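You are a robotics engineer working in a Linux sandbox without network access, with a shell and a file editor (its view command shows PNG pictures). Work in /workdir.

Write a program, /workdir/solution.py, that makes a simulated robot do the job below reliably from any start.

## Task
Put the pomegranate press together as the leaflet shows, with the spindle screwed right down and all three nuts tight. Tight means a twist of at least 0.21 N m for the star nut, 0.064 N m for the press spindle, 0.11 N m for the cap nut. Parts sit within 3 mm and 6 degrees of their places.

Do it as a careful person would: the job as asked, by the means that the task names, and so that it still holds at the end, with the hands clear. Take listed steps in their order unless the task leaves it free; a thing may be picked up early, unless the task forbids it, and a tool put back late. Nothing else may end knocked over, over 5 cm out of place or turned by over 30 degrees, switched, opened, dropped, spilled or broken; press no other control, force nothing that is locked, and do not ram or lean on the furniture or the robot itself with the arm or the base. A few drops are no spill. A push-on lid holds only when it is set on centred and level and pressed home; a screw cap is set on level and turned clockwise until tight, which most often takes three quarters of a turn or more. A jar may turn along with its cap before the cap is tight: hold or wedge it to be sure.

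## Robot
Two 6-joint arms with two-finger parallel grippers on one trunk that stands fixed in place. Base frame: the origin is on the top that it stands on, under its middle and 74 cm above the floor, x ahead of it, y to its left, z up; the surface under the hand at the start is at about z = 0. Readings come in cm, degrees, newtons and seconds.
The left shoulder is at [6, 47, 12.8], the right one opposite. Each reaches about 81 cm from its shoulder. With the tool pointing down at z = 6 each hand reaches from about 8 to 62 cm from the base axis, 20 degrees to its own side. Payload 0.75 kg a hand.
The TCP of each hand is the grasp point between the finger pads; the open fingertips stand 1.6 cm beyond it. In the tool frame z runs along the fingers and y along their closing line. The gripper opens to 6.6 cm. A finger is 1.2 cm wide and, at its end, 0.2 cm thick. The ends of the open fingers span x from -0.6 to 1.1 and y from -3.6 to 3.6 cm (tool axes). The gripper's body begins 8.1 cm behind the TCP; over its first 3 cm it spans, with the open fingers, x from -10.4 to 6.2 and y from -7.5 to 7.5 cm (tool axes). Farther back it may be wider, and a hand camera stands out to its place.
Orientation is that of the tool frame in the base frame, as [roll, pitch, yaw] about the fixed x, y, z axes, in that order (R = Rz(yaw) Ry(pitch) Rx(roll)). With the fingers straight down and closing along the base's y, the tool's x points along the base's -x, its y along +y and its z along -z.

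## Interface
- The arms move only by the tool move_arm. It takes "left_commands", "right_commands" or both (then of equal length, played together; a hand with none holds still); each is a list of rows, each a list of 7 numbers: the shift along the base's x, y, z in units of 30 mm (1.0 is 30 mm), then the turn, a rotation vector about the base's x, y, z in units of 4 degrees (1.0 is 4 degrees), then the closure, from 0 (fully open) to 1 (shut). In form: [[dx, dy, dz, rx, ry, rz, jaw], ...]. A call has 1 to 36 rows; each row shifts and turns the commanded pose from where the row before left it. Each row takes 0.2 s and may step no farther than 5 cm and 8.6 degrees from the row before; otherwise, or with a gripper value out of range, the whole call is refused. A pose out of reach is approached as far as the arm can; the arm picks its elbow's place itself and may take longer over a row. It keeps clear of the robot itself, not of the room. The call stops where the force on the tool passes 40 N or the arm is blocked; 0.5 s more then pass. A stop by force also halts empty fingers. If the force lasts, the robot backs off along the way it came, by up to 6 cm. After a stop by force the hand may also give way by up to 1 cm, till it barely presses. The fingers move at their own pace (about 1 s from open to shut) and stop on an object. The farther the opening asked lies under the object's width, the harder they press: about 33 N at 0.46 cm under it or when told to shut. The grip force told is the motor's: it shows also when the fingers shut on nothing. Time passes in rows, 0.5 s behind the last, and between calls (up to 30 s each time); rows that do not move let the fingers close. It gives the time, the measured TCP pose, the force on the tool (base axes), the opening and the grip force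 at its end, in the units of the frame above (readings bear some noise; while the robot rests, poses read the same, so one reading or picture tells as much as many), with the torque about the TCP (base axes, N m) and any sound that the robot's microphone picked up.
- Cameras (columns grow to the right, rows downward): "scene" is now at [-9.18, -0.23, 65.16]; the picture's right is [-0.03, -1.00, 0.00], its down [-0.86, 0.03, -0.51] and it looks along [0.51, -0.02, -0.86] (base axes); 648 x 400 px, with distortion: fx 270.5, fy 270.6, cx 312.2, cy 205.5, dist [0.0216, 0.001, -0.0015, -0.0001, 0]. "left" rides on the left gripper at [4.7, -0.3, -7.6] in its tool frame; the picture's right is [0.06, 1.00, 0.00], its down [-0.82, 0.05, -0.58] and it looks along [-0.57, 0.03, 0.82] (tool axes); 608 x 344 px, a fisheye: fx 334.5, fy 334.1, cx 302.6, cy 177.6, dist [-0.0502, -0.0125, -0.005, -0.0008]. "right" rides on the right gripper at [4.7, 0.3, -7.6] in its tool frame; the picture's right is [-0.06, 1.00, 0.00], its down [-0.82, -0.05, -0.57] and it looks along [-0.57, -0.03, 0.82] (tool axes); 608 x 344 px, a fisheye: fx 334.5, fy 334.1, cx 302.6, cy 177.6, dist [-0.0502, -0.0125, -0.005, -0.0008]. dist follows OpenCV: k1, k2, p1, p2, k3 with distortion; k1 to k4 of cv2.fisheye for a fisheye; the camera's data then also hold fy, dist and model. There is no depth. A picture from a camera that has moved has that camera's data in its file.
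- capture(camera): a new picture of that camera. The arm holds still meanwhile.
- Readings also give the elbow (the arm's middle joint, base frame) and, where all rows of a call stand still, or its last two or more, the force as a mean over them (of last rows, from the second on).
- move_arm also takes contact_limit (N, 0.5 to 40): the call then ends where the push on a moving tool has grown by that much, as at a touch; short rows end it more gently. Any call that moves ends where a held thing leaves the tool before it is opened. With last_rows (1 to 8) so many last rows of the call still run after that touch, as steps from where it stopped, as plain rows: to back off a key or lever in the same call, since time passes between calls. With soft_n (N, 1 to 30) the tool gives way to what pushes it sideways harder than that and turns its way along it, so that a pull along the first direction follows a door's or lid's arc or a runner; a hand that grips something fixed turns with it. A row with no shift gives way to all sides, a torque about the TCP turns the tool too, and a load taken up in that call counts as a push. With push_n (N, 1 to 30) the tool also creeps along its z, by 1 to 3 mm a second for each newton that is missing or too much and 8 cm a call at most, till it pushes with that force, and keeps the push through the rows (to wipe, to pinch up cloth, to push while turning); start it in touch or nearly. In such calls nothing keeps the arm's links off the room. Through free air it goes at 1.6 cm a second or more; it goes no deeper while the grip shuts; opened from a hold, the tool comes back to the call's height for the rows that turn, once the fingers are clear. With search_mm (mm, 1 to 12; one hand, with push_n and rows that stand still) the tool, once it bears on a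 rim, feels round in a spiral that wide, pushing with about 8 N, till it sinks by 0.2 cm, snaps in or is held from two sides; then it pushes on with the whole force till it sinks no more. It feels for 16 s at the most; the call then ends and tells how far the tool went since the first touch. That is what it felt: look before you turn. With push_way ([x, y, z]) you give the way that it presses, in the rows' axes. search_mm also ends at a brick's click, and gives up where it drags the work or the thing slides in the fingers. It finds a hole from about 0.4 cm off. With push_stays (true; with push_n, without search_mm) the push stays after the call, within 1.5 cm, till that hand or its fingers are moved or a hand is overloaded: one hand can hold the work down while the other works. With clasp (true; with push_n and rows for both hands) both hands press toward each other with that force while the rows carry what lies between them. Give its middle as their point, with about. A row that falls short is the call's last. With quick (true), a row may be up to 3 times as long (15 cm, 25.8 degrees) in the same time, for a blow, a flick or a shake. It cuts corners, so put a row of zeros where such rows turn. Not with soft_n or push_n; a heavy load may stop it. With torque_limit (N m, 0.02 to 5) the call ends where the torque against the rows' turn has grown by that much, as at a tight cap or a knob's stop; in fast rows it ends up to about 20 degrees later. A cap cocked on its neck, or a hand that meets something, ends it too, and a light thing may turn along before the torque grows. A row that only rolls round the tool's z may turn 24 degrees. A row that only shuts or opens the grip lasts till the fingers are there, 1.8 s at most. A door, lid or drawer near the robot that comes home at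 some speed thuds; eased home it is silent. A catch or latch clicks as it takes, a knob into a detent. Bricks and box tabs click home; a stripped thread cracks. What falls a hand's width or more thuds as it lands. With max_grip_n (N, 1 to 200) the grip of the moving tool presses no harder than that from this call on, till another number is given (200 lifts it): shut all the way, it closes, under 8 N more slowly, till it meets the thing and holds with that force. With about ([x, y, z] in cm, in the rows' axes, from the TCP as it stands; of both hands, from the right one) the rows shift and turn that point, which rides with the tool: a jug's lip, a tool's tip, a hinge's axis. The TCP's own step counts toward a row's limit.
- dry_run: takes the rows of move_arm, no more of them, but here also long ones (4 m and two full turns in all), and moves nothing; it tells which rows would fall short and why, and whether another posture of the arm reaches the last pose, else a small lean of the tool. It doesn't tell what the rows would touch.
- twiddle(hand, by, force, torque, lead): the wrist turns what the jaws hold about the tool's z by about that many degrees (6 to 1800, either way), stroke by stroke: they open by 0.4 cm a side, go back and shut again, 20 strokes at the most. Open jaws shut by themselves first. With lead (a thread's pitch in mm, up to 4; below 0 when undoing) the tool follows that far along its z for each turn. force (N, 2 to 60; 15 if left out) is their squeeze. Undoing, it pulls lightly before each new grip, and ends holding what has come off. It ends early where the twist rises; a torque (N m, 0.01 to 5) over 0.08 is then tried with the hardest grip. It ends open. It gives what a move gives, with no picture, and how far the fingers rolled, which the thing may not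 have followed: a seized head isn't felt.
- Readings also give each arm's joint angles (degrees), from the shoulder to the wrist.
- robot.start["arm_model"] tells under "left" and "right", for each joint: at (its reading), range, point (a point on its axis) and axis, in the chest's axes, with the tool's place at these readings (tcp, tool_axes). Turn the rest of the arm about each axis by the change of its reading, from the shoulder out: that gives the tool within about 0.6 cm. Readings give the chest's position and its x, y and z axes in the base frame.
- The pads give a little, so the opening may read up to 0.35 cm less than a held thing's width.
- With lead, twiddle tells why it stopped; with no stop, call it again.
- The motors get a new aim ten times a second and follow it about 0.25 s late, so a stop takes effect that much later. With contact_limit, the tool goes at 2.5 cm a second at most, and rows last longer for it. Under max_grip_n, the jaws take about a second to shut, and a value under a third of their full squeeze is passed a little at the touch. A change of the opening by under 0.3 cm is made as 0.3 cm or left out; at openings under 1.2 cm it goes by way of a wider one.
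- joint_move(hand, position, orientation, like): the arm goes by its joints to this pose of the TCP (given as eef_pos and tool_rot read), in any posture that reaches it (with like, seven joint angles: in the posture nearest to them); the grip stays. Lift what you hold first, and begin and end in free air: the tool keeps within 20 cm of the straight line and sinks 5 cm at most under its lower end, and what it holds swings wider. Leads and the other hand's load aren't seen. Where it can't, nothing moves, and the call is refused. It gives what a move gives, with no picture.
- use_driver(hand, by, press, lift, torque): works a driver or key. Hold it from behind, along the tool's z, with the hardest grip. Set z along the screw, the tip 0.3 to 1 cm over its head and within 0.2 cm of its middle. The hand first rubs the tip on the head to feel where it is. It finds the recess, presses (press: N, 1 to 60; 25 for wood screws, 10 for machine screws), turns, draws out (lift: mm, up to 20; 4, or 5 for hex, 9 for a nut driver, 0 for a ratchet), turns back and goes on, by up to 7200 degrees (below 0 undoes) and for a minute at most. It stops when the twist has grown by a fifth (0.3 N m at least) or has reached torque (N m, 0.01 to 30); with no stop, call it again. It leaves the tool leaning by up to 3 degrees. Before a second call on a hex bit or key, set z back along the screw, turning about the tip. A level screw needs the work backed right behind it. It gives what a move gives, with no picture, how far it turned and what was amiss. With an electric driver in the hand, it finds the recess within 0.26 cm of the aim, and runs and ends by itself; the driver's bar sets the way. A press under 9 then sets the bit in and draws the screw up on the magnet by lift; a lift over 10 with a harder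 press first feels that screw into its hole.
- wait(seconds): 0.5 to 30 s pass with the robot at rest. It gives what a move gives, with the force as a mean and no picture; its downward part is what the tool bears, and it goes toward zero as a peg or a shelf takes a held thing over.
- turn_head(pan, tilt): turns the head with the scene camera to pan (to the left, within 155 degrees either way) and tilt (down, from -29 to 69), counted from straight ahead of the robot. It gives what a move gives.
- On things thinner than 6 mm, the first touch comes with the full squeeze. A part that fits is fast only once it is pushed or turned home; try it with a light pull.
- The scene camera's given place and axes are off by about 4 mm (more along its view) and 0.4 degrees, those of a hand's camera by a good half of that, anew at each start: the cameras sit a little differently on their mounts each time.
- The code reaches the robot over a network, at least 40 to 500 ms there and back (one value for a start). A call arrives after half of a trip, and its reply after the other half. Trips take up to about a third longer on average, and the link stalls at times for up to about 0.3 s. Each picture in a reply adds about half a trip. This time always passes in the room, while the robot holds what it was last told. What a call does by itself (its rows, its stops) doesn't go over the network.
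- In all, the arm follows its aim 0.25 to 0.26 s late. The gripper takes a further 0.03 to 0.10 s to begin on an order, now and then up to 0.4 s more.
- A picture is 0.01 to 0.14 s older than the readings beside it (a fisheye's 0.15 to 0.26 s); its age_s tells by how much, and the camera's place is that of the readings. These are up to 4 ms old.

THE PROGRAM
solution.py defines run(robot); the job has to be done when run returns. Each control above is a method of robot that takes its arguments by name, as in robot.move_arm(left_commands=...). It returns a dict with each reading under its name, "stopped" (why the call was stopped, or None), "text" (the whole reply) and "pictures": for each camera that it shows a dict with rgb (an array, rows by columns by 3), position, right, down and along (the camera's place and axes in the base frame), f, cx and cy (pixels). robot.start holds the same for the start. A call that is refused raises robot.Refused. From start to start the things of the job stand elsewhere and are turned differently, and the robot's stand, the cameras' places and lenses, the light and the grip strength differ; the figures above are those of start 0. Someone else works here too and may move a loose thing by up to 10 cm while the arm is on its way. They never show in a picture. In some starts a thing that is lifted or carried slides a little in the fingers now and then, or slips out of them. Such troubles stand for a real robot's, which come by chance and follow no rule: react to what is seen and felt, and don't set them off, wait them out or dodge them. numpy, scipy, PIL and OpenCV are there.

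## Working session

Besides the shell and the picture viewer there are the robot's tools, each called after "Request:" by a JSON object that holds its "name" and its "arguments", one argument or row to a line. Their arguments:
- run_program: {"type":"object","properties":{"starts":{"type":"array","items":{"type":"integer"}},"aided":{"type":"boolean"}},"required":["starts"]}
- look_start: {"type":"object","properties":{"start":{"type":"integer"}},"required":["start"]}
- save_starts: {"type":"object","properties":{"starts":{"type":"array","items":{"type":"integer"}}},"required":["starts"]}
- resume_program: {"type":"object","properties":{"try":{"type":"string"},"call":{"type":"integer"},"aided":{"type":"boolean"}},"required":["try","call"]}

Start 0 reads:
time: 0.0
left_eef_pos: [29.03, -0.15, 22.31]
left_tool_rot: [179.2, -0.4, -180.0]
left_force: [-0.4, -0.6, 0.0]
left_ft_torque: [0.04, -0.04, 0.03]
left_finger_gap: 6.59
left_finger_force: 0.0
left_joint angles: [64.0, 45.9, 0.0, 18.6, 0.0, 116.3, 63.9]
left_elbow: [17.29, 23.89, 29.39]
right_eef_pos: [32.27, -35.78, 30.23]
right_tool_rot: [-179.8, -0.5, -179.8]
right_force: [-0.1, 0.1, -0.2]
right_ft_torque: [-0.01, -0.01, -0.01]
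right_finger_gap: 6.59
right_finger_force: 0.1
right_joint angles: [23.1, -12.1, 0.0, 89.0, 0.0, 103.7, 22.9]
right_elbow: [5.58, -47.21, 43.4]
chest position: [-0.0, 0.0, 12.78]
chest axes: [[1.0, 0.0004, 0.0], [-0.0004, 1.0, 0.0], [0.0, 0.0, 1.0]]
head pan, tilt: [-1.9, 59.1]
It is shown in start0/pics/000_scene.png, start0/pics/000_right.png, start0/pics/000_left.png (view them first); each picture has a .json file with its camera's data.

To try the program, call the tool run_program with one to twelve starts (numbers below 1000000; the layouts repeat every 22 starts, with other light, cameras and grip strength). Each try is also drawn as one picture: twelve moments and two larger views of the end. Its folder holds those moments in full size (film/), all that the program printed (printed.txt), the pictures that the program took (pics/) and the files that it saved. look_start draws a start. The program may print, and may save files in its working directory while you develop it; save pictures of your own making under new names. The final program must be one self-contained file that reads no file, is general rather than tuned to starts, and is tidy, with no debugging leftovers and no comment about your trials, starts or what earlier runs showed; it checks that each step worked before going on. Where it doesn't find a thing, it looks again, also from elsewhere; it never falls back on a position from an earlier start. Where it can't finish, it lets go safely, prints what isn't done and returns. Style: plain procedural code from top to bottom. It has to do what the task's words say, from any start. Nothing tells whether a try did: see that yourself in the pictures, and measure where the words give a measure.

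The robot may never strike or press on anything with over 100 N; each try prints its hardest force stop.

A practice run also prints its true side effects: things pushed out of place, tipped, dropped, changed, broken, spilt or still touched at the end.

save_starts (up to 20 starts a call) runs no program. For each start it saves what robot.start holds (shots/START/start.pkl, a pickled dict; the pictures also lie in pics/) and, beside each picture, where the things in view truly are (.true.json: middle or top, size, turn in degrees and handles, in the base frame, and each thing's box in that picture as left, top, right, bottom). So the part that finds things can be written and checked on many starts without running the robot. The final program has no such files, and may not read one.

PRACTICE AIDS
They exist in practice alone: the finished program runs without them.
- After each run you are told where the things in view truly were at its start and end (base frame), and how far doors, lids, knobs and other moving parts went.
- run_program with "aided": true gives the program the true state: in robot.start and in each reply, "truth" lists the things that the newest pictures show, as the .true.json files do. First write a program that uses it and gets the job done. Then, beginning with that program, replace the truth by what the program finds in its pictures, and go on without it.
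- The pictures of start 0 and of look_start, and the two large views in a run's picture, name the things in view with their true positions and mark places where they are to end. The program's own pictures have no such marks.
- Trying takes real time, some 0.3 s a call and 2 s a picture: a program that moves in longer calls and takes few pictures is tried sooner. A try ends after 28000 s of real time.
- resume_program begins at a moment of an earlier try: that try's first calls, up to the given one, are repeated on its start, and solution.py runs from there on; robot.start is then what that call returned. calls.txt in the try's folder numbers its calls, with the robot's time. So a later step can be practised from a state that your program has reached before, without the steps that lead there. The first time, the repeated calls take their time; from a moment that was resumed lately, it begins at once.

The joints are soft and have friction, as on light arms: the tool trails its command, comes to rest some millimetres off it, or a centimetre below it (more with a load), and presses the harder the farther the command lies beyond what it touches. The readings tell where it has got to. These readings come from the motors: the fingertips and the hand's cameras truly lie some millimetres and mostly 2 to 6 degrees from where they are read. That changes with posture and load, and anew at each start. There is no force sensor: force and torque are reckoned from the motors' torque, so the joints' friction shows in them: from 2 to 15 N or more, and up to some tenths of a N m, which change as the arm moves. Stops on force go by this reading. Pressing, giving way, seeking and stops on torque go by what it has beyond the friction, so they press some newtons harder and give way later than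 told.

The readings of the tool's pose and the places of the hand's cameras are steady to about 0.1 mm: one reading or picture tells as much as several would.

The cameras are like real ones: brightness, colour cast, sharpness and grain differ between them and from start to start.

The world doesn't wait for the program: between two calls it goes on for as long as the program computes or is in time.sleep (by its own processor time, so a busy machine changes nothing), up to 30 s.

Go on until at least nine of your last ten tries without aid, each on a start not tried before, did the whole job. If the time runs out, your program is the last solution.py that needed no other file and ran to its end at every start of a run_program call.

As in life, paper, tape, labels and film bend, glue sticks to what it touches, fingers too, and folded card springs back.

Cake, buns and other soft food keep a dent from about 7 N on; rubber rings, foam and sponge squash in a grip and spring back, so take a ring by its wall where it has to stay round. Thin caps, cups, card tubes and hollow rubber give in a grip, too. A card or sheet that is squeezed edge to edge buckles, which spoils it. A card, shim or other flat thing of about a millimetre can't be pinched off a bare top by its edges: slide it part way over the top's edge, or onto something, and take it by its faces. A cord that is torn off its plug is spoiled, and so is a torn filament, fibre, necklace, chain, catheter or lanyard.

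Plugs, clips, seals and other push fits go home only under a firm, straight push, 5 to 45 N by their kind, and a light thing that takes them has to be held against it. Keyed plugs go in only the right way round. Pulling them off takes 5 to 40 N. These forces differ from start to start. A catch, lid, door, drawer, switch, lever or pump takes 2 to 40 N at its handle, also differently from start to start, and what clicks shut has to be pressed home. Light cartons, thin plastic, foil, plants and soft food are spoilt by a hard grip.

```bash
cd /workdir; ls -laR . | head -50; cat start0/pics/*.json; nproc; free -g; python3 -c "import cv2, scipy, numpy; print(cv2.__version__, scipy.__version__, numpy.__version__)"; pip list 2>/dev/null
```

```text
.:
total 16
drwxr-xr-x  4 agent agent 4096 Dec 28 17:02 .
drwxr-xr-x 22 root  root  4096 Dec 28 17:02 ..
drwxr-xr-x  2 agent agent 4096 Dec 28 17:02 pics
drwxr-xr-x  3 agent agent 4096 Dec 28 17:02 start0

./pics:
total 8
drwxr-xr-x 2 agent agent 4096 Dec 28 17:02 .
drwxr-xr-x 4 agent agent 4096 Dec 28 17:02 ..

./start0:
total 12
drwxr-xr-x 3 agent agent 4096 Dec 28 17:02 .
drwxr-xr-x 4 agent agent 4096 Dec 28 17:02 ..
drwxr-xr-x 2 agent agent 4096 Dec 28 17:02 pics

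./start0/pics:
total 1004
drwxr-xr-x 2 agent agent   4096 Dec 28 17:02 .
drwxr-xr-x 3 agent agent   4096 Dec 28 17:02 ..
-rw-r--r-- 1 agent agent    272 Jan  1  1970 000_left.json
-rw-r--r-- 1 agent agent 329420 Jan  1  1970 000_left.png
-rw-r--r-- 1 agent agent    274 Jan  1  1970 000_right.json
-rw-r--r-- 1 agent agent 270079 Jan  1  1970 000_right.png
-rw-r--r-- 1 agent agent    273 Jan  1  1970 000_scene.json
-rw-r--r-- 1 agent agent 402040 Jan  1  1970 000_scene.png
{"position": [24.35, -0.55, 29.92], "right": [-0.0582, 0.9982, 0.0144], "down": [0.8206, 0.0396, 0.5701], "along": [0.5686, 0.045, -0.8214], "f": 334.5, "cx": 302.6, "cy": 177.6, "fy": 334.1, "dist": [-0.0502, -0.0125, -0.005, -0.0008], "model": "fisheye", "age_s": 0.167}{"position": [27.67, -35.38, 37.74], "right": [0.0581, 0.9983, -0.0033], "down": [0.8221, -0.0461, 0.5675], "along": [0.5663, -0.0358, -0.8234], "f": 334.5, "cx": 302.6, "cy": 177.6, "fy": 334.1, "dist": [-0.0502, -0.0125, -0.005, -0.0008], "model": "fisheye", "age_s": 0.2}{"position": [-9.18, -0.23, 65.16], "right": [-0.0336, -0.9994, 0.0], "down": [-0.8575, 0.0288, -0.5136], "along": [0.5133, -0.0172, -0.858], "f": 270.5, "cx": 312.2, "cy": 205.5, "fy": 270.6, "dist": [0.0216, 0.001, -0.0015, -0.0001, 0], "model": "radial", "age_s": 0.089}2
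               total        used        free      shared  buff/cache   available
Mem:               3           0           3           0           0           3
Swap:              0           0           0
4.12.0 1.16.1 2.3.5
```

View /workdir/start0/pics/000_scene.png

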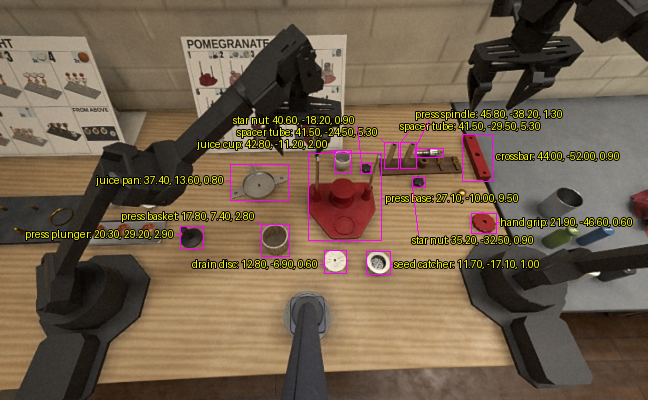

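View /workdir/start0/pics/000_right.png

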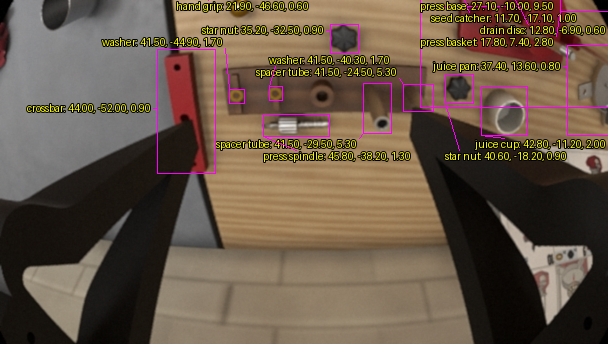

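View /workdir/start0/pics/000_left.png

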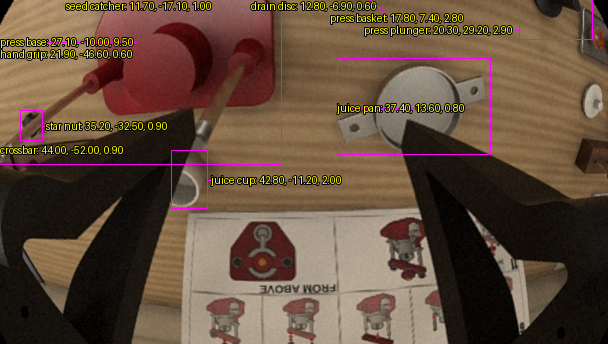

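Request:
{"name": "save_starts", "arguments": {
  "starts": [0,1,2,3,4,5,6,7,8,9,10,11,12,13,14,15,16,17,18,19]
}}

```text
shots/0: start.pkl, pics/000_scene.true.json, pics/000_right.true.json, pics/000_left.true.json
shots/1: start.pkl, pics/000_scene.true.json, pics/000_right.true.json, pics/000_left.true.json
shots/2: start.pkl, pics/000_scene.true.json, pics/000_right.true.json, pics/000_left.true.json
shots/3: start.pkl, pics/000_scene.true.json, pics/000_right.true.json, pics/000_left.true.json
shots/4: start.pkl, pics/000_scene.true.json, pics/000_right.true.json, pics/000_left.true.json
shots/5: start.pkl, pics/000_scene.true.json, pics/000_right.true.json, pics/000_left.true.json
shots/6: start.pkl, pics/000_scene.true.json, pics/000_right.true.json, pics/000_left.true.json
shots/7: start.pkl, pics/000_scene.true.json, pics/000_right.true.json, pics/000_left.true.json
shots/8: start.pkl, pics/000_scene.true.json, pics/000_right.true.json, pics/000_left.true.json
shots/9: start.pkl, pics/000_scene.true.json, pics/000_right.true.json, pics/000_left.true.json
shots/10: start.pkl, pics/000_scene.true.json, pics/000_right.true.json, pics/000_left.true.json
shots/11: start.pkl, pics/000_scene.true.json, pics/000_right.true.json, pics/000_left.true.json
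shots/12: start.pkl, pics/000_scene.true.json, pics/000_right.true.json, pics/000_left.true.json
shots/13: start.pkl, pics/000_scene.true.json, pics/000_right.true.json, pics/000_left.true.json
shots/14: start.pkl, pics/000_scene.true.json, pics/000_right.true.json, pics/000_left.true.json
shots/15: start.pkl, pics/000_scene.true.json, pics/000_right.true.json, pics/000_left.true.json
shots/16: start.pkl, pics/000_scene.true.json, pics/000_right.true.json, pics/000_left.true.json
shots/17: start.pkl, pics/000_scene.true.json, pics/000_right.true.json, pics/000_left.true.json
shots/18: start.pkl, pics/000_scene.true.json, pics/000_right.true.json, pics/000_left.true.json
shots/19: start.pkl, pics/000_scene.true.json, pics/000_right.true.json, pics/000_left.true.json
```

Request:
{"name": "look_start", "arguments": {
  "start": 1
}}

```text
time: 0.0
left_eef_pos: [29.01, 0.08, 22.38]
left_tool_rot: [179.2, -0.4, 180.0]
left_force: [-0.1, 1.0, 0.8]
left_ft_torque: [0.01, 0.03, 0.03]
left_finger_gap: 6.6
left_finger_force: 0.0
left_joint angles: [63.9, 44.1, 0.0, 22.1, 0.0, 114.7, 63.8]
left_elbow: [17.1, 24.41, 30.21]
right_eef_pos: [25.16, -37.44, 30.73]
right_tool_rot: [-179.9, -0.3, -179.9]
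right_force: [-0.4, -0.4, -0.1]
right_ft_torque: [0.02, 0.05, 0.01]
right_finger_gap: 6.6
right_finger_force: 0.1
right_joint angles: [26.4, -25.1, 0.0, 99.2, 0.1, 106.2, 26.4]
right_elbow: [-0.5, -50.3, 42.5]
chest position: [0.01, -0.01, 12.8]
chest axes: [[1.0, 0.0004, 0.0], [-0.0004, 1.0, 0.0], [0.0, 0.0, 1.0]]
head pan, tilt: [-5.3, 61.4]
pictures: runs/002_start1/pics/000_scene.png, runs/002_start1/pics/000_right.png, runs/002_start1/pics/000_left.png
```

```bash
cd /workdir; ls shots/0 shots/0/pics; cat shots/0/pics/000_scene.true.json; echo; python3 -c "
import pickle
d=pickle.load(open('shots/0/start.pkl','rb'))
for k,v in d.items():
    if k=='pictures':
        for c,p in v.items(): print(c,{a:(b if a!='rgb' else b.shape) for a,b in p.items()})
    else: print(k,repr(v))
"
```

```text
shots/0:
pics
start.pkl

shots/0/pics:
000_left.json
000_left.png
000_left.true.json
000_right.json
000_right.png
000_right.true.json
000_scene.json
000_scene.png
000_scene.true.json
{"time_s": 0.0, "things": [{"name": "press base", "centre": [27.1, -10.0, 9.5], "size": [18.0, 17.2, 19.0], "yaw": -90.0, "tilt": 0, "foot_top_z": [0.0, 19.0], "box": [308, 153, 381, 240]}, {"name": "juice cup", "centre": [42.8, -11.2, 2.0], "size": [4.8, 4.8, 4.0], "yaw": 121.0, "tilt": 0, "foot_top_z": [0.0, 4.0], "box": [334, 150, 351, 172]}, {"name": "seed catcher", "centre": [11.7, -17.1, 1.0], "size": [5.4, 5.4, 2.0], "yaw": 45.0, "tilt": 0, "foot_top_z": [0.0, 2.0], "box": [366, 251, 390, 274]}, {"name": "juice pan", "centre": [37.4, 13.6, 0.8], "size": [16.4, 12.5, 1.6], "yaw": 110.0, "tilt": 0, "foot_top_z": [0.0, 1.6], "box": [230, 164, 288, 200]}, {"name": "drain disc", "centre": [12.8, -6.9, 0.6], "size": [5.5, 5.5, 1.2], "yaw": -10.0, "tilt": 0, "foot_top_z": [0.0, 1.2], "box": [324, 250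, 346, 273]}, {"name": "press basket", "centre": [17.8, 7.4, 2.8], "size": [6.3, 6.1, 5.5], "yaw": 115.0, "tilt": 0, "foot_top_z": [0.0, 5.5], "box": [261, 224, 289, 256]}, {"name": "press plunger", "centre": [20.3, 29.2, 2.9], "size": [5.4, 5.4, 5.8], "yaw": 85.0, "tilt": 0, "foot_top_z": [0.0, 5.8], "box": [180, 226, 203, 248]}, {"name": "spacer tube", "centre": [41.5, -24.5, 5.3], "size": [1.6, 1.6, 9.1], "yaw": -90.0, "tilt": 0, "foot_top_z": [0.8, 9.9], "box": [384, 142, 398, 168]}, {"name": "spacer tube", "centre": [41.5, -29.5, 5.3], "size": [1.6, 1.6, 9.1], "yaw": -90.0, "tilt": 0, "foot_top_z": [0.8, 9.9], "box": [400, 142, 416, 168]}, {"name": "crossbar", "centre": [44.0, -52.0, 0.9], "size": [16.4, 3.2, 1.8], "yaw": -2.0, "tilt": 0, "foot_top_z": [0.0, 1.8], "box": [462, 134, 492, 181]}, {"name": "washer", "centre": [41.5, -40.3, 1.7], "size": [1.6, 1.6, 0.2], "yaw": -90.0, "tilt": 0, "foot_top_z": [1.6, 1.8]}, {"name": "washer", "centre": [41.5, -44.9, 1.7], "size": [1.6, 1.6, 0.2], "yaw": -90.0, "tilt": 0, "foot_top_z": [1.6, 1.8]}, {"name": "hand grip", "centre": [21.9, -46.6, 0.6], "size": [5.7, 5.7, 1.2], "yaw": -102.0, "tilt": 0, "foot_top_z": [0.0, 1.2], "box": [471, 213, 496, 233]}, {"name": "star nut", "centre": [40.6, -18.2, 0.9], "size": [3.1, 3.1, 1.8], "yaw": 133.0, "tilt": 0, "foot_top_z": [0.0, 1.8], "box": [361, 163, 371, 173]}, {"name": "star nut", "centre": [35.2, -32.5, 0.9], "size": [3.1, 3.1, 1.8], "yaw": 90.0, "tilt": 0, "foot_top_z": [0.0, 1.8], "box": [412, 177, 425, 187]}, {"name": "press spindle", "centre": [45.8, -38.2, 1.3], "size": [2.6, 2.6, 8.2], "yaw": 1.0, "tilt": 90, "foot_top_z": [-0.3, 2.9], "box": [415, 148, 443, 157]}]}
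stopped None
text 'time: 0.0\nleft_eef_pos: [29.03, -0.15, 22.31]\nleft_tool_rot: [179.2, -0.4, -180.0]\nleft_force: [-0.4, -0.6, 0.0]\nleft_ft_torque: [0.04, -0.04, 0.03]\nleft_finger_gap: 6.59\nleft_finger_force: 0.0\nleft_joint angles: [64.0, 45.9, 0.0, 18.6, 0.0, 116.3, 63.9]\nleft_elbow: [17.29, 23.89, 29.39]\nright_eef_pos: [32.27, -35.78, 30.23]\nright_tool_rot: [-179.8, -0.5, -179.8]\nright_force: [-0.1, 0.1, -0.2]\nright_ft_torque: [-0.01, -0.01, -0.01]\nright_finger_gap: 6.59\nright_finger_force: 0.1\nright_joint angles: [23.1, -12.1, 0.0, 89.0, 0.0, 103.7, 22.9]\nright_elbow: [5.58, -47.21, 43.4]\nchest position: [-0.0, 0.0, 12.78]\nchest axes: [[1.0, 0.0004, 0.0], [-0.0004, 1.0, 0.0], [0.0, 0.0, 1.0]]\nhead pan, tilt: [-1.9, 59.1]'
time 0.0
left_eef_pos [29.03, -0.15, 22.31]
left_tool_rot [179.2, -0.4, -180.0]
left_force [-0.4, -0.6, 0.0]
left_ft_torque [0.04, -0.04, 0.03]
left_finger_gap 6.59
left_finger_force 0.0
left_joint angles [64.0, 45.9, 0.0, 18.6, 0.0, 116.3, 63.9]
left_elbow [17.29, 23.89, 29.39]
right_eef_pos [32.27, -35.78, 30.23]
right_tool_rot [-179.8, -0.5, -179.8]
right_force [-0.1, 0.1, -0.2]
right_ft_torque [-0.01, -0.01, -0.01]
right_finger_gap 6.59
right_finger_force 0.1
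right_joint angles [23.1, -12.1, 0.0, 89.0, 0.0, 103.7, 22.9]
right_elbow [5.58, -47.21, 43.4]
chest position [-0.0, 0.0, 12.78]
chest axes [[1.0, 0.0004, 0.0], [-0.0004, 1.0, 0.0], [0.0, 0.0, 1.0]]
head pan, tilt [-1.9, 59.1]
scene {'position': array([-9.18, -0.23, 65.16]), 'right': array([-0.0336, -0.9994,  0.    ]), 'down': array([-0.8575,  0.0288, -0.5136]), 'along': array([ 0.5133, -0.0172, -0.858 ]), 'f': 270.5, 'cx': 312.2, 'cy': 205.5, 'fy': 270.6, 'dist': array([ 0.0216,  0.001 , -0.0015, -0.0001,  0.    ]), 'model': 'radial', 'age_s': 0.089, 'rgb': (400, 648, 3)}
right {'position': array([ 27.67, -35.38,  37.74]), 'right': array([ 0.0581,  0.9983, -0.0033]), 'down': array([ 0.8221, -0.0461,  0.5675]), 'along': array([ 0.5663, -0.0358, -0.8234]), 'f': 334.5, 'cx': 302.6, 'cy': 177.6, 'fy': 334.1, 'dist': array([-0.0502, -0.0125, -0.005 , -0.0008]), 'model': 'fisheye', 'age_s': 0.2, 'rgb': (344, 608, 3)}
left {'position': array([24.35, -0.55, 29.92]), 'right': array([-0.0582,  0.9982,  0.0144]), 'down': array([0.8206, 0.0396, 0.5701]), 'along': array([ 0.5686,  0.045 , -0.8214]), 'f': 334.5, 'cx': 302.6, 'cy': 177.6, 'fy': 334.1, 'dist': array([-0.0502, -0.0125, -0.005 , -0.0008]), 'model': 'fisheye', 'age_s': 0.167, 'rgb': (344, 608, 3)}
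arm_model {'left': {'at': [63.96, 45.92, 0.0, 18.64, 0.04, 116.32, 63.88], 'range': [[-175.0, 175.0], [-104.0, 70.0], [0.0, 0.0], [2.0, 178.0], [-175.0, 175.0], [-105.0, 126.0], [-175.0, 175.0]], 'point': [[6.0, 47.0, -4.8], [6.0, 47.0, 0.0], [6.0, 47.0, 0.0], [17.28, 23.92, 16.6], [25.21, 7.69, 25.19], [29.17, -0.42, 29.49], [29.1, -0.28, 19.01]], 'axis': [[0.0, 0.0, -1.0], [0.8985, 0.439, 0.0], [0.0, 0.0, 0.0], [0.8985, 0.439, 0.0], [-0.3965, 0.8113, -0.4297], [0.8986, 0.4388, -0.0006], [0.0073, -0.0134, 0.9999]], 'slides': [False, False, False, False, False, False, False], 'tcp': [29.04, -0.16, 9.51], 'tool_axes': [[-1.0, 0.0007, 0.0065], [0.0008, 0.9999, 0.0134], [-0.0065, 0.0134, -0.9999]]}, 'right': {'at': [23.08, -12.1, 0.0, 88.99, 0.03, 103.7, 22.92], 'range': [[-175.0, 175.0], [-104.0, 70.0], [0.0, 0.0], [2.0, 178.0], [-175.0, 175.0], [-105.0, 126.0], [-175.0, 175.0]], 'point': [[6.0, -47.0, -4.8], [6.0, -47.0, 0.0], [6.0, -47.0, 0.0], [5.57, -47.18, 30.59], [23.49, -39.54, 35.12], [32.45, -35.73, 37.39], [32.35, -35.76, 26.92]], 'axis': [[0.0, 0.0, 1.0], [-0.3921, 0.9199, 0.0], [0.0, 0.0, 0.0], [-0.3921, 0.9199, 0.0], [0.896, 0.3819, 0.2268], [-0.3922, 0.9199, 0.0006], [-0.0097, -0.0035, -0.9999]], 'slides': [False, False, False, False, False, False, False], 'tcp': [32.27, -35.8, 17.42], 'tool_axes': [[-1.0, -0.0022, 0.0089], [-0.0023, 1.0, -0.0035], [-0.0089, -0.0035, -1.0]]}}
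```

Request:
{"name": "save_starts", "arguments": {
  "starts": [20,21,22,23,24,25,26,27,28,29,30,31,32,33,34,35,36,37,38,39]
}}

```text
shots/20: start.pkl, pics/000_scene.true.json, pics/000_right.true.json, pics/000_left.true.json
shots/21: start.pkl, pics/000_scene.true.json, pics/000_right.true.json, pics/000_left.true.json
shots/22: start.pkl, pics/000_scene.true.json, pics/000_right.true.json, pics/000_left.true.json
shots/23: start.pkl, pics/000_scene.true.json, pics/000_right.true.json, pics/000_left.true.json
shots/24: start.pkl, pics/000_scene.true.json, pics/000_right.true.json, pics/000_left.true.json
shots/25: start.pkl, pics/000_scene.true.json, pics/000_right.true.json, pics/000_left.true.json
shots/26: start.pkl, pics/000_scene.true.json, pics/000_right.true.json, pics/000_left.true.json
shots/27: start.pkl, pics/000_scene.true.json, pics/000_right.true.json, pics/000_left.true.json
shots/28: start.pkl, pics/000_scene.true.json, pics/000_right.true.json, pics/000_left.true.json
shots/29: start.pkl, pics/000_scene.true.json, pics/000_right.true.json, pics/000_left.true.json
shots/30: start.pkl, pics/000_scene.true.json, pics/000_right.true.json, pics/000_left.true.json
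shots/31: start.pkl, pics/000_scene.true.json, pics/000_right.true.json, pics/000_left.true.json
shots/32: start.pkl, pics/000_scene.true.json, pics/000_right.true.json, pics/000_left.true.json
shots/33: start.pkl, pics/000_scene.true.json, pics/000_right.true.json, pics/000_left.true.json
shots/34: start.pkl, pics/000_scene.true.json, pics/000_right.true.json, pics/000_left.true.json
shots/35: start.pkl, pics/000_scene.true.json, pics/000_right.true.json, pics/000_left.true.json
shots/36: start.pkl, pics/000_scene.true.json, pics/000_right.true.json, pics/000_left.true.json
shots/37: start.pkl, pics/000_scene.true.json, pics/000_right.true.json, pics/000_left.true.json
shots/38: start.pkl, pics/000_scene.true.json, pics/000_right.true.json, pics/000_left.true.json
shots/39: start.pkl, pics/000_scene.true.json, pics/000_right.true.json, pics/000_left.true.json
```

View /workdir/runs/002_start1/pics/000_scene.png

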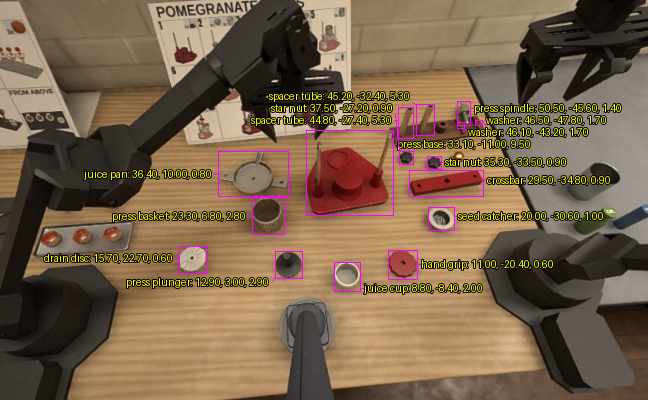

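```bash
cd /workdir; mkdir -p v; cat > mont.py <<'E'
import pickle,cv2,numpy as np,sys,json
def load(s): return pickle.load(open(f'shots/{s}/start.pkl','rb'))
for g in range(4):
    ims=[]
    for s in range(g*6,g*6+6):
        im=load(s)['pictures']['scene']['rgb'][:340,:,::-1].copy()
        im=cv2.resize(im,None,fx=1.5,fy=1.5,interpolation=cv2.INTER_CUBIC)
        cv2.putText(im,str(s),(10,30),0,1,(0,255,255),2)
        ims.append(im)
    cv2.imwrite(f'v/m{g}.png',np.vstack([np.hstack(ims[i:i+2]) for i in (0,2,4)]))
for s in range(24):
    t={}
    for c in ('scene','left','right'):
        for o in json.load(open(f'shots/{s}/pics/000_{c}.true.json'))['things']:
            t[(o['name'],tuple(o['centre']))]=o
    print(s,load(s)['head pan, tilt'])
    for k,o in sorted(t.items()): print('   ',o['name'],o['centre'],o['size'],o['yaw'],o['tilt'],o['foot_top_z'])
E
python3 mont.py > v/truth.txt; head -120 v/truth.txt
```

```text
0 [-1.9, 59.1]
    crossbar [44.0, -52.0, 0.9] [16.4, 3.2, 1.8] -2.0 0 [0.0, 1.8]
    drain disc [12.8, -6.9, 0.6] [5.5, 5.5, 1.2] -10.0 0 [0.0, 1.2]
    hand grip [21.9, -46.6, 0.6] [5.7, 5.7, 1.2] -102.0 0 [0.0, 1.2]
    juice cup [42.8, -11.2, 2.0] [4.8, 4.8, 4.0] 121.0 0 [0.0, 4.0]
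    juice pan [37.4, 13.6, 0.8] [16.4, 12.5, 1.6] 110.0 0 [0.0, 1.6]
    press base [27.1, -10.0, 9.5] [18.0, 17.2, 19.0] -90.0 0 [0.0, 19.0]
    press basket [17.8, 7.4, 2.8] [6.3, 6.1, 5.5] 115.0 0 [0.0, 5.5]
    press plunger [20.3, 29.2, 2.9] [5.4, 5.4, 5.8] 85.0 0 [0.0, 5.8]
    press spindle [45.8, -38.2, 1.3] [2.6, 2.6, 8.2] 1.0 90 [-0.3, 2.9]
    seed catcher [11.7, -17.1, 1.0] [5.4, 5.4, 2.0] 45.0 0 [0.0, 2.0]
    spacer tube [41.5, -29.5, 5.3] [1.6, 1.6, 9.1] -90.0 0 [0.8, 9.9]
    spacer tube [41.5, -24.5, 5.3] [1.6, 1.6, 9.1] -90.0 0 [0.8, 9.9]
    star nut [35.2, -32.5, 0.9] [3.1, 3.1, 1.8] 90.0 0 [0.0, 1.8]
    star nut [40.6, -18.2, 0.9] [3.1, 3.1, 1.8] 133.0 0 [0.0, 1.8]
    washer [41.5, -44.9, 1.7] [1.6, 1.6, 0.2] -90.0 0 [1.6, 1.8]
    washer [41.5, -40.3, 1.7] [1.6, 1.6, 0.2] -90.0 0 [1.6, 1.8]
1 [-5.3, 61.4]
    crossbar [29.5, -34.8, 0.9] [16.4, 3.2, 1.8] -84.0 0 [0.0, 1.8]
    drain disc [15.7, 22.7, 0.6] [5.5, 5.5, 1.2] -62.0 0 [0.0, 1.2]
    hand grip [11.0, -20.4, 0.6] [5.7, 5.7, 1.2] 119.0 0 [0.0, 1.2]
    juice cup [8.8, -8.4, 2.0] [4.8, 4.8, 4.0] 61.0 0 [0.0, 4.0]
    juice pan [36.4, 10.0, 0.8] [16.4, 12.5, 1.6] 77.0 0 [0.0, 1.6]
    press base [33.1, -11.0, 9.5] [18.0, 17.2, 19.0] 97.0 0 [0.0, 19.0]
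    press basket [23.3, 6.8, 2.8] [6.3, 6.1, 5.5] -89.0 0 [0.0, 5.5]
    press plunger [12.9, 3.0, 2.9] [5.4, 5.4, 5.8] -100.0 0 [0.0, 5.8]
    press spindle [50.5, -45.6, 1.4] [2.6, 2.6, 8.2] 2.0 92 [-0.1, 2.8]
    seed catcher [20.0, -30.6, 1.0] [5.4, 5.4, 2.0] 98.0 0 [0.0, 2.0]
    spacer tube [44.8, -27.4, 5.3] [1.6, 1.6, 9.1] -85.0 0 [0.8, 9.9]
    spacer tube [45.2, -32.4, 5.3] [1.6, 1.6, 9.1] -85.0 0 [0.8, 9.9]
    star nut [35.3, -33.5, 0.9] [3.1, 3.1, 1.8] 95.0 0 [0.0, 1.8]
    star nut [37.5, -27.2, 0.9] [3.1, 3.1, 1.8] 98.0 0 [0.0, 1.8]
    washer [46.1, -43.2, 1.7] [1.6, 1.6, 0.2] -85.0 0 [1.6, 1.8]
    washer [46.5, -47.8, 1.7] [1.6, 1.6, 0.2] -85.0 0 [1.6, 1.8]
2 [-33.8, 62.6]
    cap nut [24.8, -62.3, 0.9] [2.2, 2.2, 1.8] -118.0 0 [0.0, 1.9]
    crossbar [30.1, -51.3, 0.9] [16.4, 3.2, 1.8] -92.0 0 [0.0, 1.8]
    drain disc [20.9, -10.5, 0.6] [5.5, 5.5, 1.2] 21.0 0 [0.0, 1.2]
    hand grip [4.1, -32.1, 0.6] [5.7, 5.7, 1.2] -118.0 0 [0.0, 1.2]
    juice cup [21.9, -52.0, 2.0] [4.8, 4.8, 4.0] -32.0 0 [0.0, 4.0]
    juice pan [35.4, 5.2, 0.8] [16.4, 12.5, 1.6] 84.0 0 [0.0, 1.6]
    press base [23.4, -28.4, 9.5] [18.0, 17.2, 19.0] -125.0 0 [0.0, 19.0]
    press basket [10.1, -6.5, 2.8] [6.3, 6.1, 5.5] 51.0 0 [0.0, 5.5]
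    press plunger [14.6, 4.5, 2.9] [5.4, 5.4, 5.8] -51.0 0 [0.0, 5.8]
    press spindle [49.2, -46.9, 1.3] [2.6, 2.6, 8.2] -19.0 90 [0.0, 2.6]
    seed catcher [2.4, -61.2, 1.0] [5.4, 5.4, 2.0] 163.0 0 [0.0, 2.0]
    spacer tube [41.5, -49.5, 5.3] [1.6, 1.6, 9.1] -90.0 0 [0.8, 9.9]
    spacer tube [41.5, -44.5, 5.3] [1.6, 1.6, 9.1] -90.0 0 [0.8, 9.9]
    star nut [35.2, -52.5, 0.9] [3.1, 3.1, 1.8] 90.0 0 [0.0, 1.8]
    star nut [39.2, -34.5, 0.9] [3.1, 3.1, 1.8] 61.0 0 [0.0, 1.8]
    tasting pick [40.3, 33.4, 4.3] [1.4, 1.4, 7.6] -90.0 2 [0.5, 8.1]
3 [-21.2, 56.6]
    cap nut [40.2, -45.7, 0.9] [2.2, 2.2, 1.8] -130.0 0 [0.0, 1.9]
    crossbar [18.2, -29.8, 0.9] [16.4, 3.2, 1.8] -91.0 0 [0.0, 1.8]
    drain disc [17.7, 4.6, 0.6] [5.5, 5.5, 1.2] -17.0 0 [0.0, 1.2]
    hand grip [23.2, -48.6, 0.6] [5.7, 5.7, 1.2] -63.0 0 [0.0, 1.2]
    juice cup [47.1, -20.8, 2.0] [4.8, 4.8, 4.0] -147.0 0 [0.0, 4.0]
    juice pan [33.6, 6.2, 0.8] [16.4, 12.5, 1.6] 86.0 0 [0.0, 1.6]
    press base [32.1, -15.0, 9.5] [18.0, 17.2, 19.0] -90.0 0 [0.0, 19.0]
    press basket [16.6, -13.3, 2.8] [6.3, 6.1, 5.5] -27.0 0 [0.0, 5.5]
    press plunger [40.4, 25.7, 2.9] [5.4, 5.4, 5.8] 99.0 0 [0.0, 5.8]
    press spindle [63.5, -28.9, 1.3] [2.6, 2.6, 8.2] 54.0 90 [0.0, 2.6]
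    seed catcher [24.6, -37.8, 1.0] [5.4, 5.4, 2.0] -90.0 0 [0.0, 2.0]
    spacer tube [46.5, -34.5, 5.3] [1.6, 1.6, 9.1] -90.0 0 [0.8, 9.9]
    spacer tube [46.5, -29.5, 5.3] [1.6, 1.6, 9.1] -90.0 0 [0.8, 9.9]
    star nut [32.7, -39.3, 0.9] [3.1, 3.1, 1.8] 1.0 0 [0.0, 1.8]
    star nut [33.3, -31.9, 0.9] [3.1, 3.1, 1.8] 43.0 0 [0.0, 1.8]
    tasting pick [45.3, 48.4, 4.3] [1.4, 1.4, 7.6] -90.0 2 [0.5, 8.1]
4 [-27.3, 61.4]
    crossbar [34.0, -39.1, 0.9] [16.4, 3.2, 1.8] -95.0 0 [0.0, 1.8]
    drain disc [22.9, 1.6, 0.6] [5.5, 5.5, 1.2] 164.0 0 [0.0, 1.2]
    hand grip [22.9, -37.0, 0.6] [5.7, 5.7, 1.2] 144.0 0 [0.0, 1.2]
    juice cup [46.7, -14.3, 2.0] [4.8, 4.8, 4.0] 2.0 0 [0.0, 4.0]
    juice pan [43.1, 9.3, 0.8] [16.4, 12.5, 1.6] -92.0 0 [0.0, 1.6]
    press base [32.6, -15.2, 9.5] [18.0, 17.2, 19.0] -92.0 0 [0.0, 19.0]
    press basket [17.1, -11.4, 2.8] [6.3, 6.1, 5.5] 79.0 0 [0.0, 5.5]
    press plunger [18.7, 19.1, 2.9] [5.4, 5.4, 5.8] -30.0 0 [0.0, 5.8]
    press spindle [56.6, -45.1, 1.3] [2.6, 2.6, 8.2] -55.0 90 [0.0, 2.6]
    seed catcher [24.6, -48.4, 1.0] [5.4, 5.4, 2.0] -151.0 0 [0.0, 2.0]
    spacer tube [46.5, -34.5, 5.3] [1.6, 1.6, 9.1] -90.0 0 [0.8, 9.9]
    spacer tube [46.5, -29.5, 5.3] [1.6, 1.6, 9.1] -90.0 0 [0.8, 9.9]
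    star nut [39.8, -30.4, 0.9] [3.1, 3.1, 1.8] 88.0 0 [0.0, 1.8]
    star nut [39.9, -36.3, 0.9] [3.1, 3.1, 1.8] 97.0 0 [0.0, 1.8]
    washer [46.5, -49.9, 1.7] [1.6, 1.6, 0.2] -90.0 0 [1.6, 1.8]
    washer [46.5, -45.3, 1.7] [1.6, 1.6, 0.2] -90.0 0 [1.6, 1.8]
5 [-33.8, 63.6]
    cap nut [40.7, -48.8, 0.9] [2.2, 2.2, 1.8] -170.0 0 [0.0, 1.9]
    crossbar [30.6, -36.8, 0.9] [16.4, 3.2, 1.8] -87.0 0 [0.0, 1.8]
    drain disc [23.9, 9.7, 0.6] [5.5, 5.5, 1.2] 6.0 0 [0.0, 1.2]
    hand grip [21.4, -43.4, 0.6] [5.7, 5.7, 1.2] -119.0 0 [0.0, 1.2]
    juice cup [12.0, -28.1, 2.0] [4.8, 4.8, 4.0] -65.0 0 [0.0, 4.0]
    juice pan [42.4, 5.0, 0.8] [16.4, 12.5, 1.6] -100.0 0 [0.0, 1.6]
    press base [32.3, -15.6, 9.5] [18.0, 17.2, 19.0] 8.0 0 [0.0, 19.0]
    press basket [28.2, -0.4, 2.8] [6.3, 6.1, 5.5] 2.0 0 [0.0, 5.5]
    press plunger [10.0, -0.2, 2.9] [5.4, 5.4, 5.8] -65.0 0 [0.0, 5.8]
    press spindle [53.0, -31.6, 1.3] [2.6, 2.6, 8.2] 144.0 90 [-0.3, 2.9]
    seed catcher [33.6, -52.2, 1.0] [5.4, 5.4, 2.0] 165.0 0 [0.0, 2.0]
    spacer tube [59.8, -27.8, 5.3] [1.6, 1.6, 9.1] -110.0 0 [0.8, 9.9]
    spacer tube [61.6, -23.1, 5.3] [1.6, 1.6, 9.1] -110.0 0 [0.8, 9.9]
    star nut [37.5, -30.4, 0.9] [3.1, 3.1, 1.8] 103.0 0 [0.0, 1.8]
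    star nut [46.6, -29.8, 0.9] [3.1, 3.1, 1.8] 105.0 0 [0.0, 1.8]
    tasting pick [45.3, 48.4, 4.3] [1.4, 1.4, 7.6] -90.0 2 [0.5, 8.1]
6 [-3.8, 60.3]
    crossbar [14.4, -22.6, 0.9] [16.4, 3.2, 1.8] 97.0 0 [0.0, 1.8]
    drain disc [16.8, 0.9, 0.6] [5.5, 5.5, 1.2] -154.0 0 [0.0, 1.2]
    hand grip [37.2, -50.9, 0.6] [5.7, 5.7, 1.2] 94.0 0 [0.0, 1.2]
    juice cup [24.4, -37.0, 2.0] [4.8, 4.8, 4.0] 60.0 0 [0.0, 4.0]
    juice pan [35.7, 12.5, 0.8] [16.4, 12.5, 1.6] 73.0 0 [0.0, 1.6]
    press base [32.1, -20.0, 9.5] [18.0, 17.2, 19.0] -90.0 0 [0.0, 19.0]
    press basket [30.1, -4.4, 2.8] [6.3, 6.1, 5.5] -16.0 0 [0.0, 5.5]
    press plunger [40.6, -4.4, 2.9] [5.4, 5.4, 5.8] -18.0 0 [0.0, 5.8]
    press spindle [54.9, -39.5, 1.3] [2.6, 2.6, 8.2] -81.0 90 [0.0, 2.6]
    seed catcher [64.5, -45.2, 1.0] [5.4, 5.4, 2.0] -70.0 0 [0.0, 2.0]
    spacer tube [46.5, -39.5, 5.3] [1.6, 1.6, 9.1] -90.0 0 [0.8, 9.9]
    spacer tube [46.5, -34.5, 5.3] [1.6, 1.6, 9.1] -90.0 0 [0.8, 9.9]
    star nut [32.8, -44.2, 0.9] [3.1, 3.1, 1.8] 109.0 0 [0.0, 1.8]
    star nut [39.1, -36.0, 0.9] [3.1, 3.1, 1.8] 102.0 0 [0.0, 1.8]
    washer [46.5, -54.9, 1.7] [1.6, 1.6, 0.2] -90.0 0 [1.6, 1.8]
    washer [46.5, -50.3, 1.7] [1.6, 1.6, 0.2] -90.0 0 [1.6, 1.8]
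7 [-25.0, 57.1]
```

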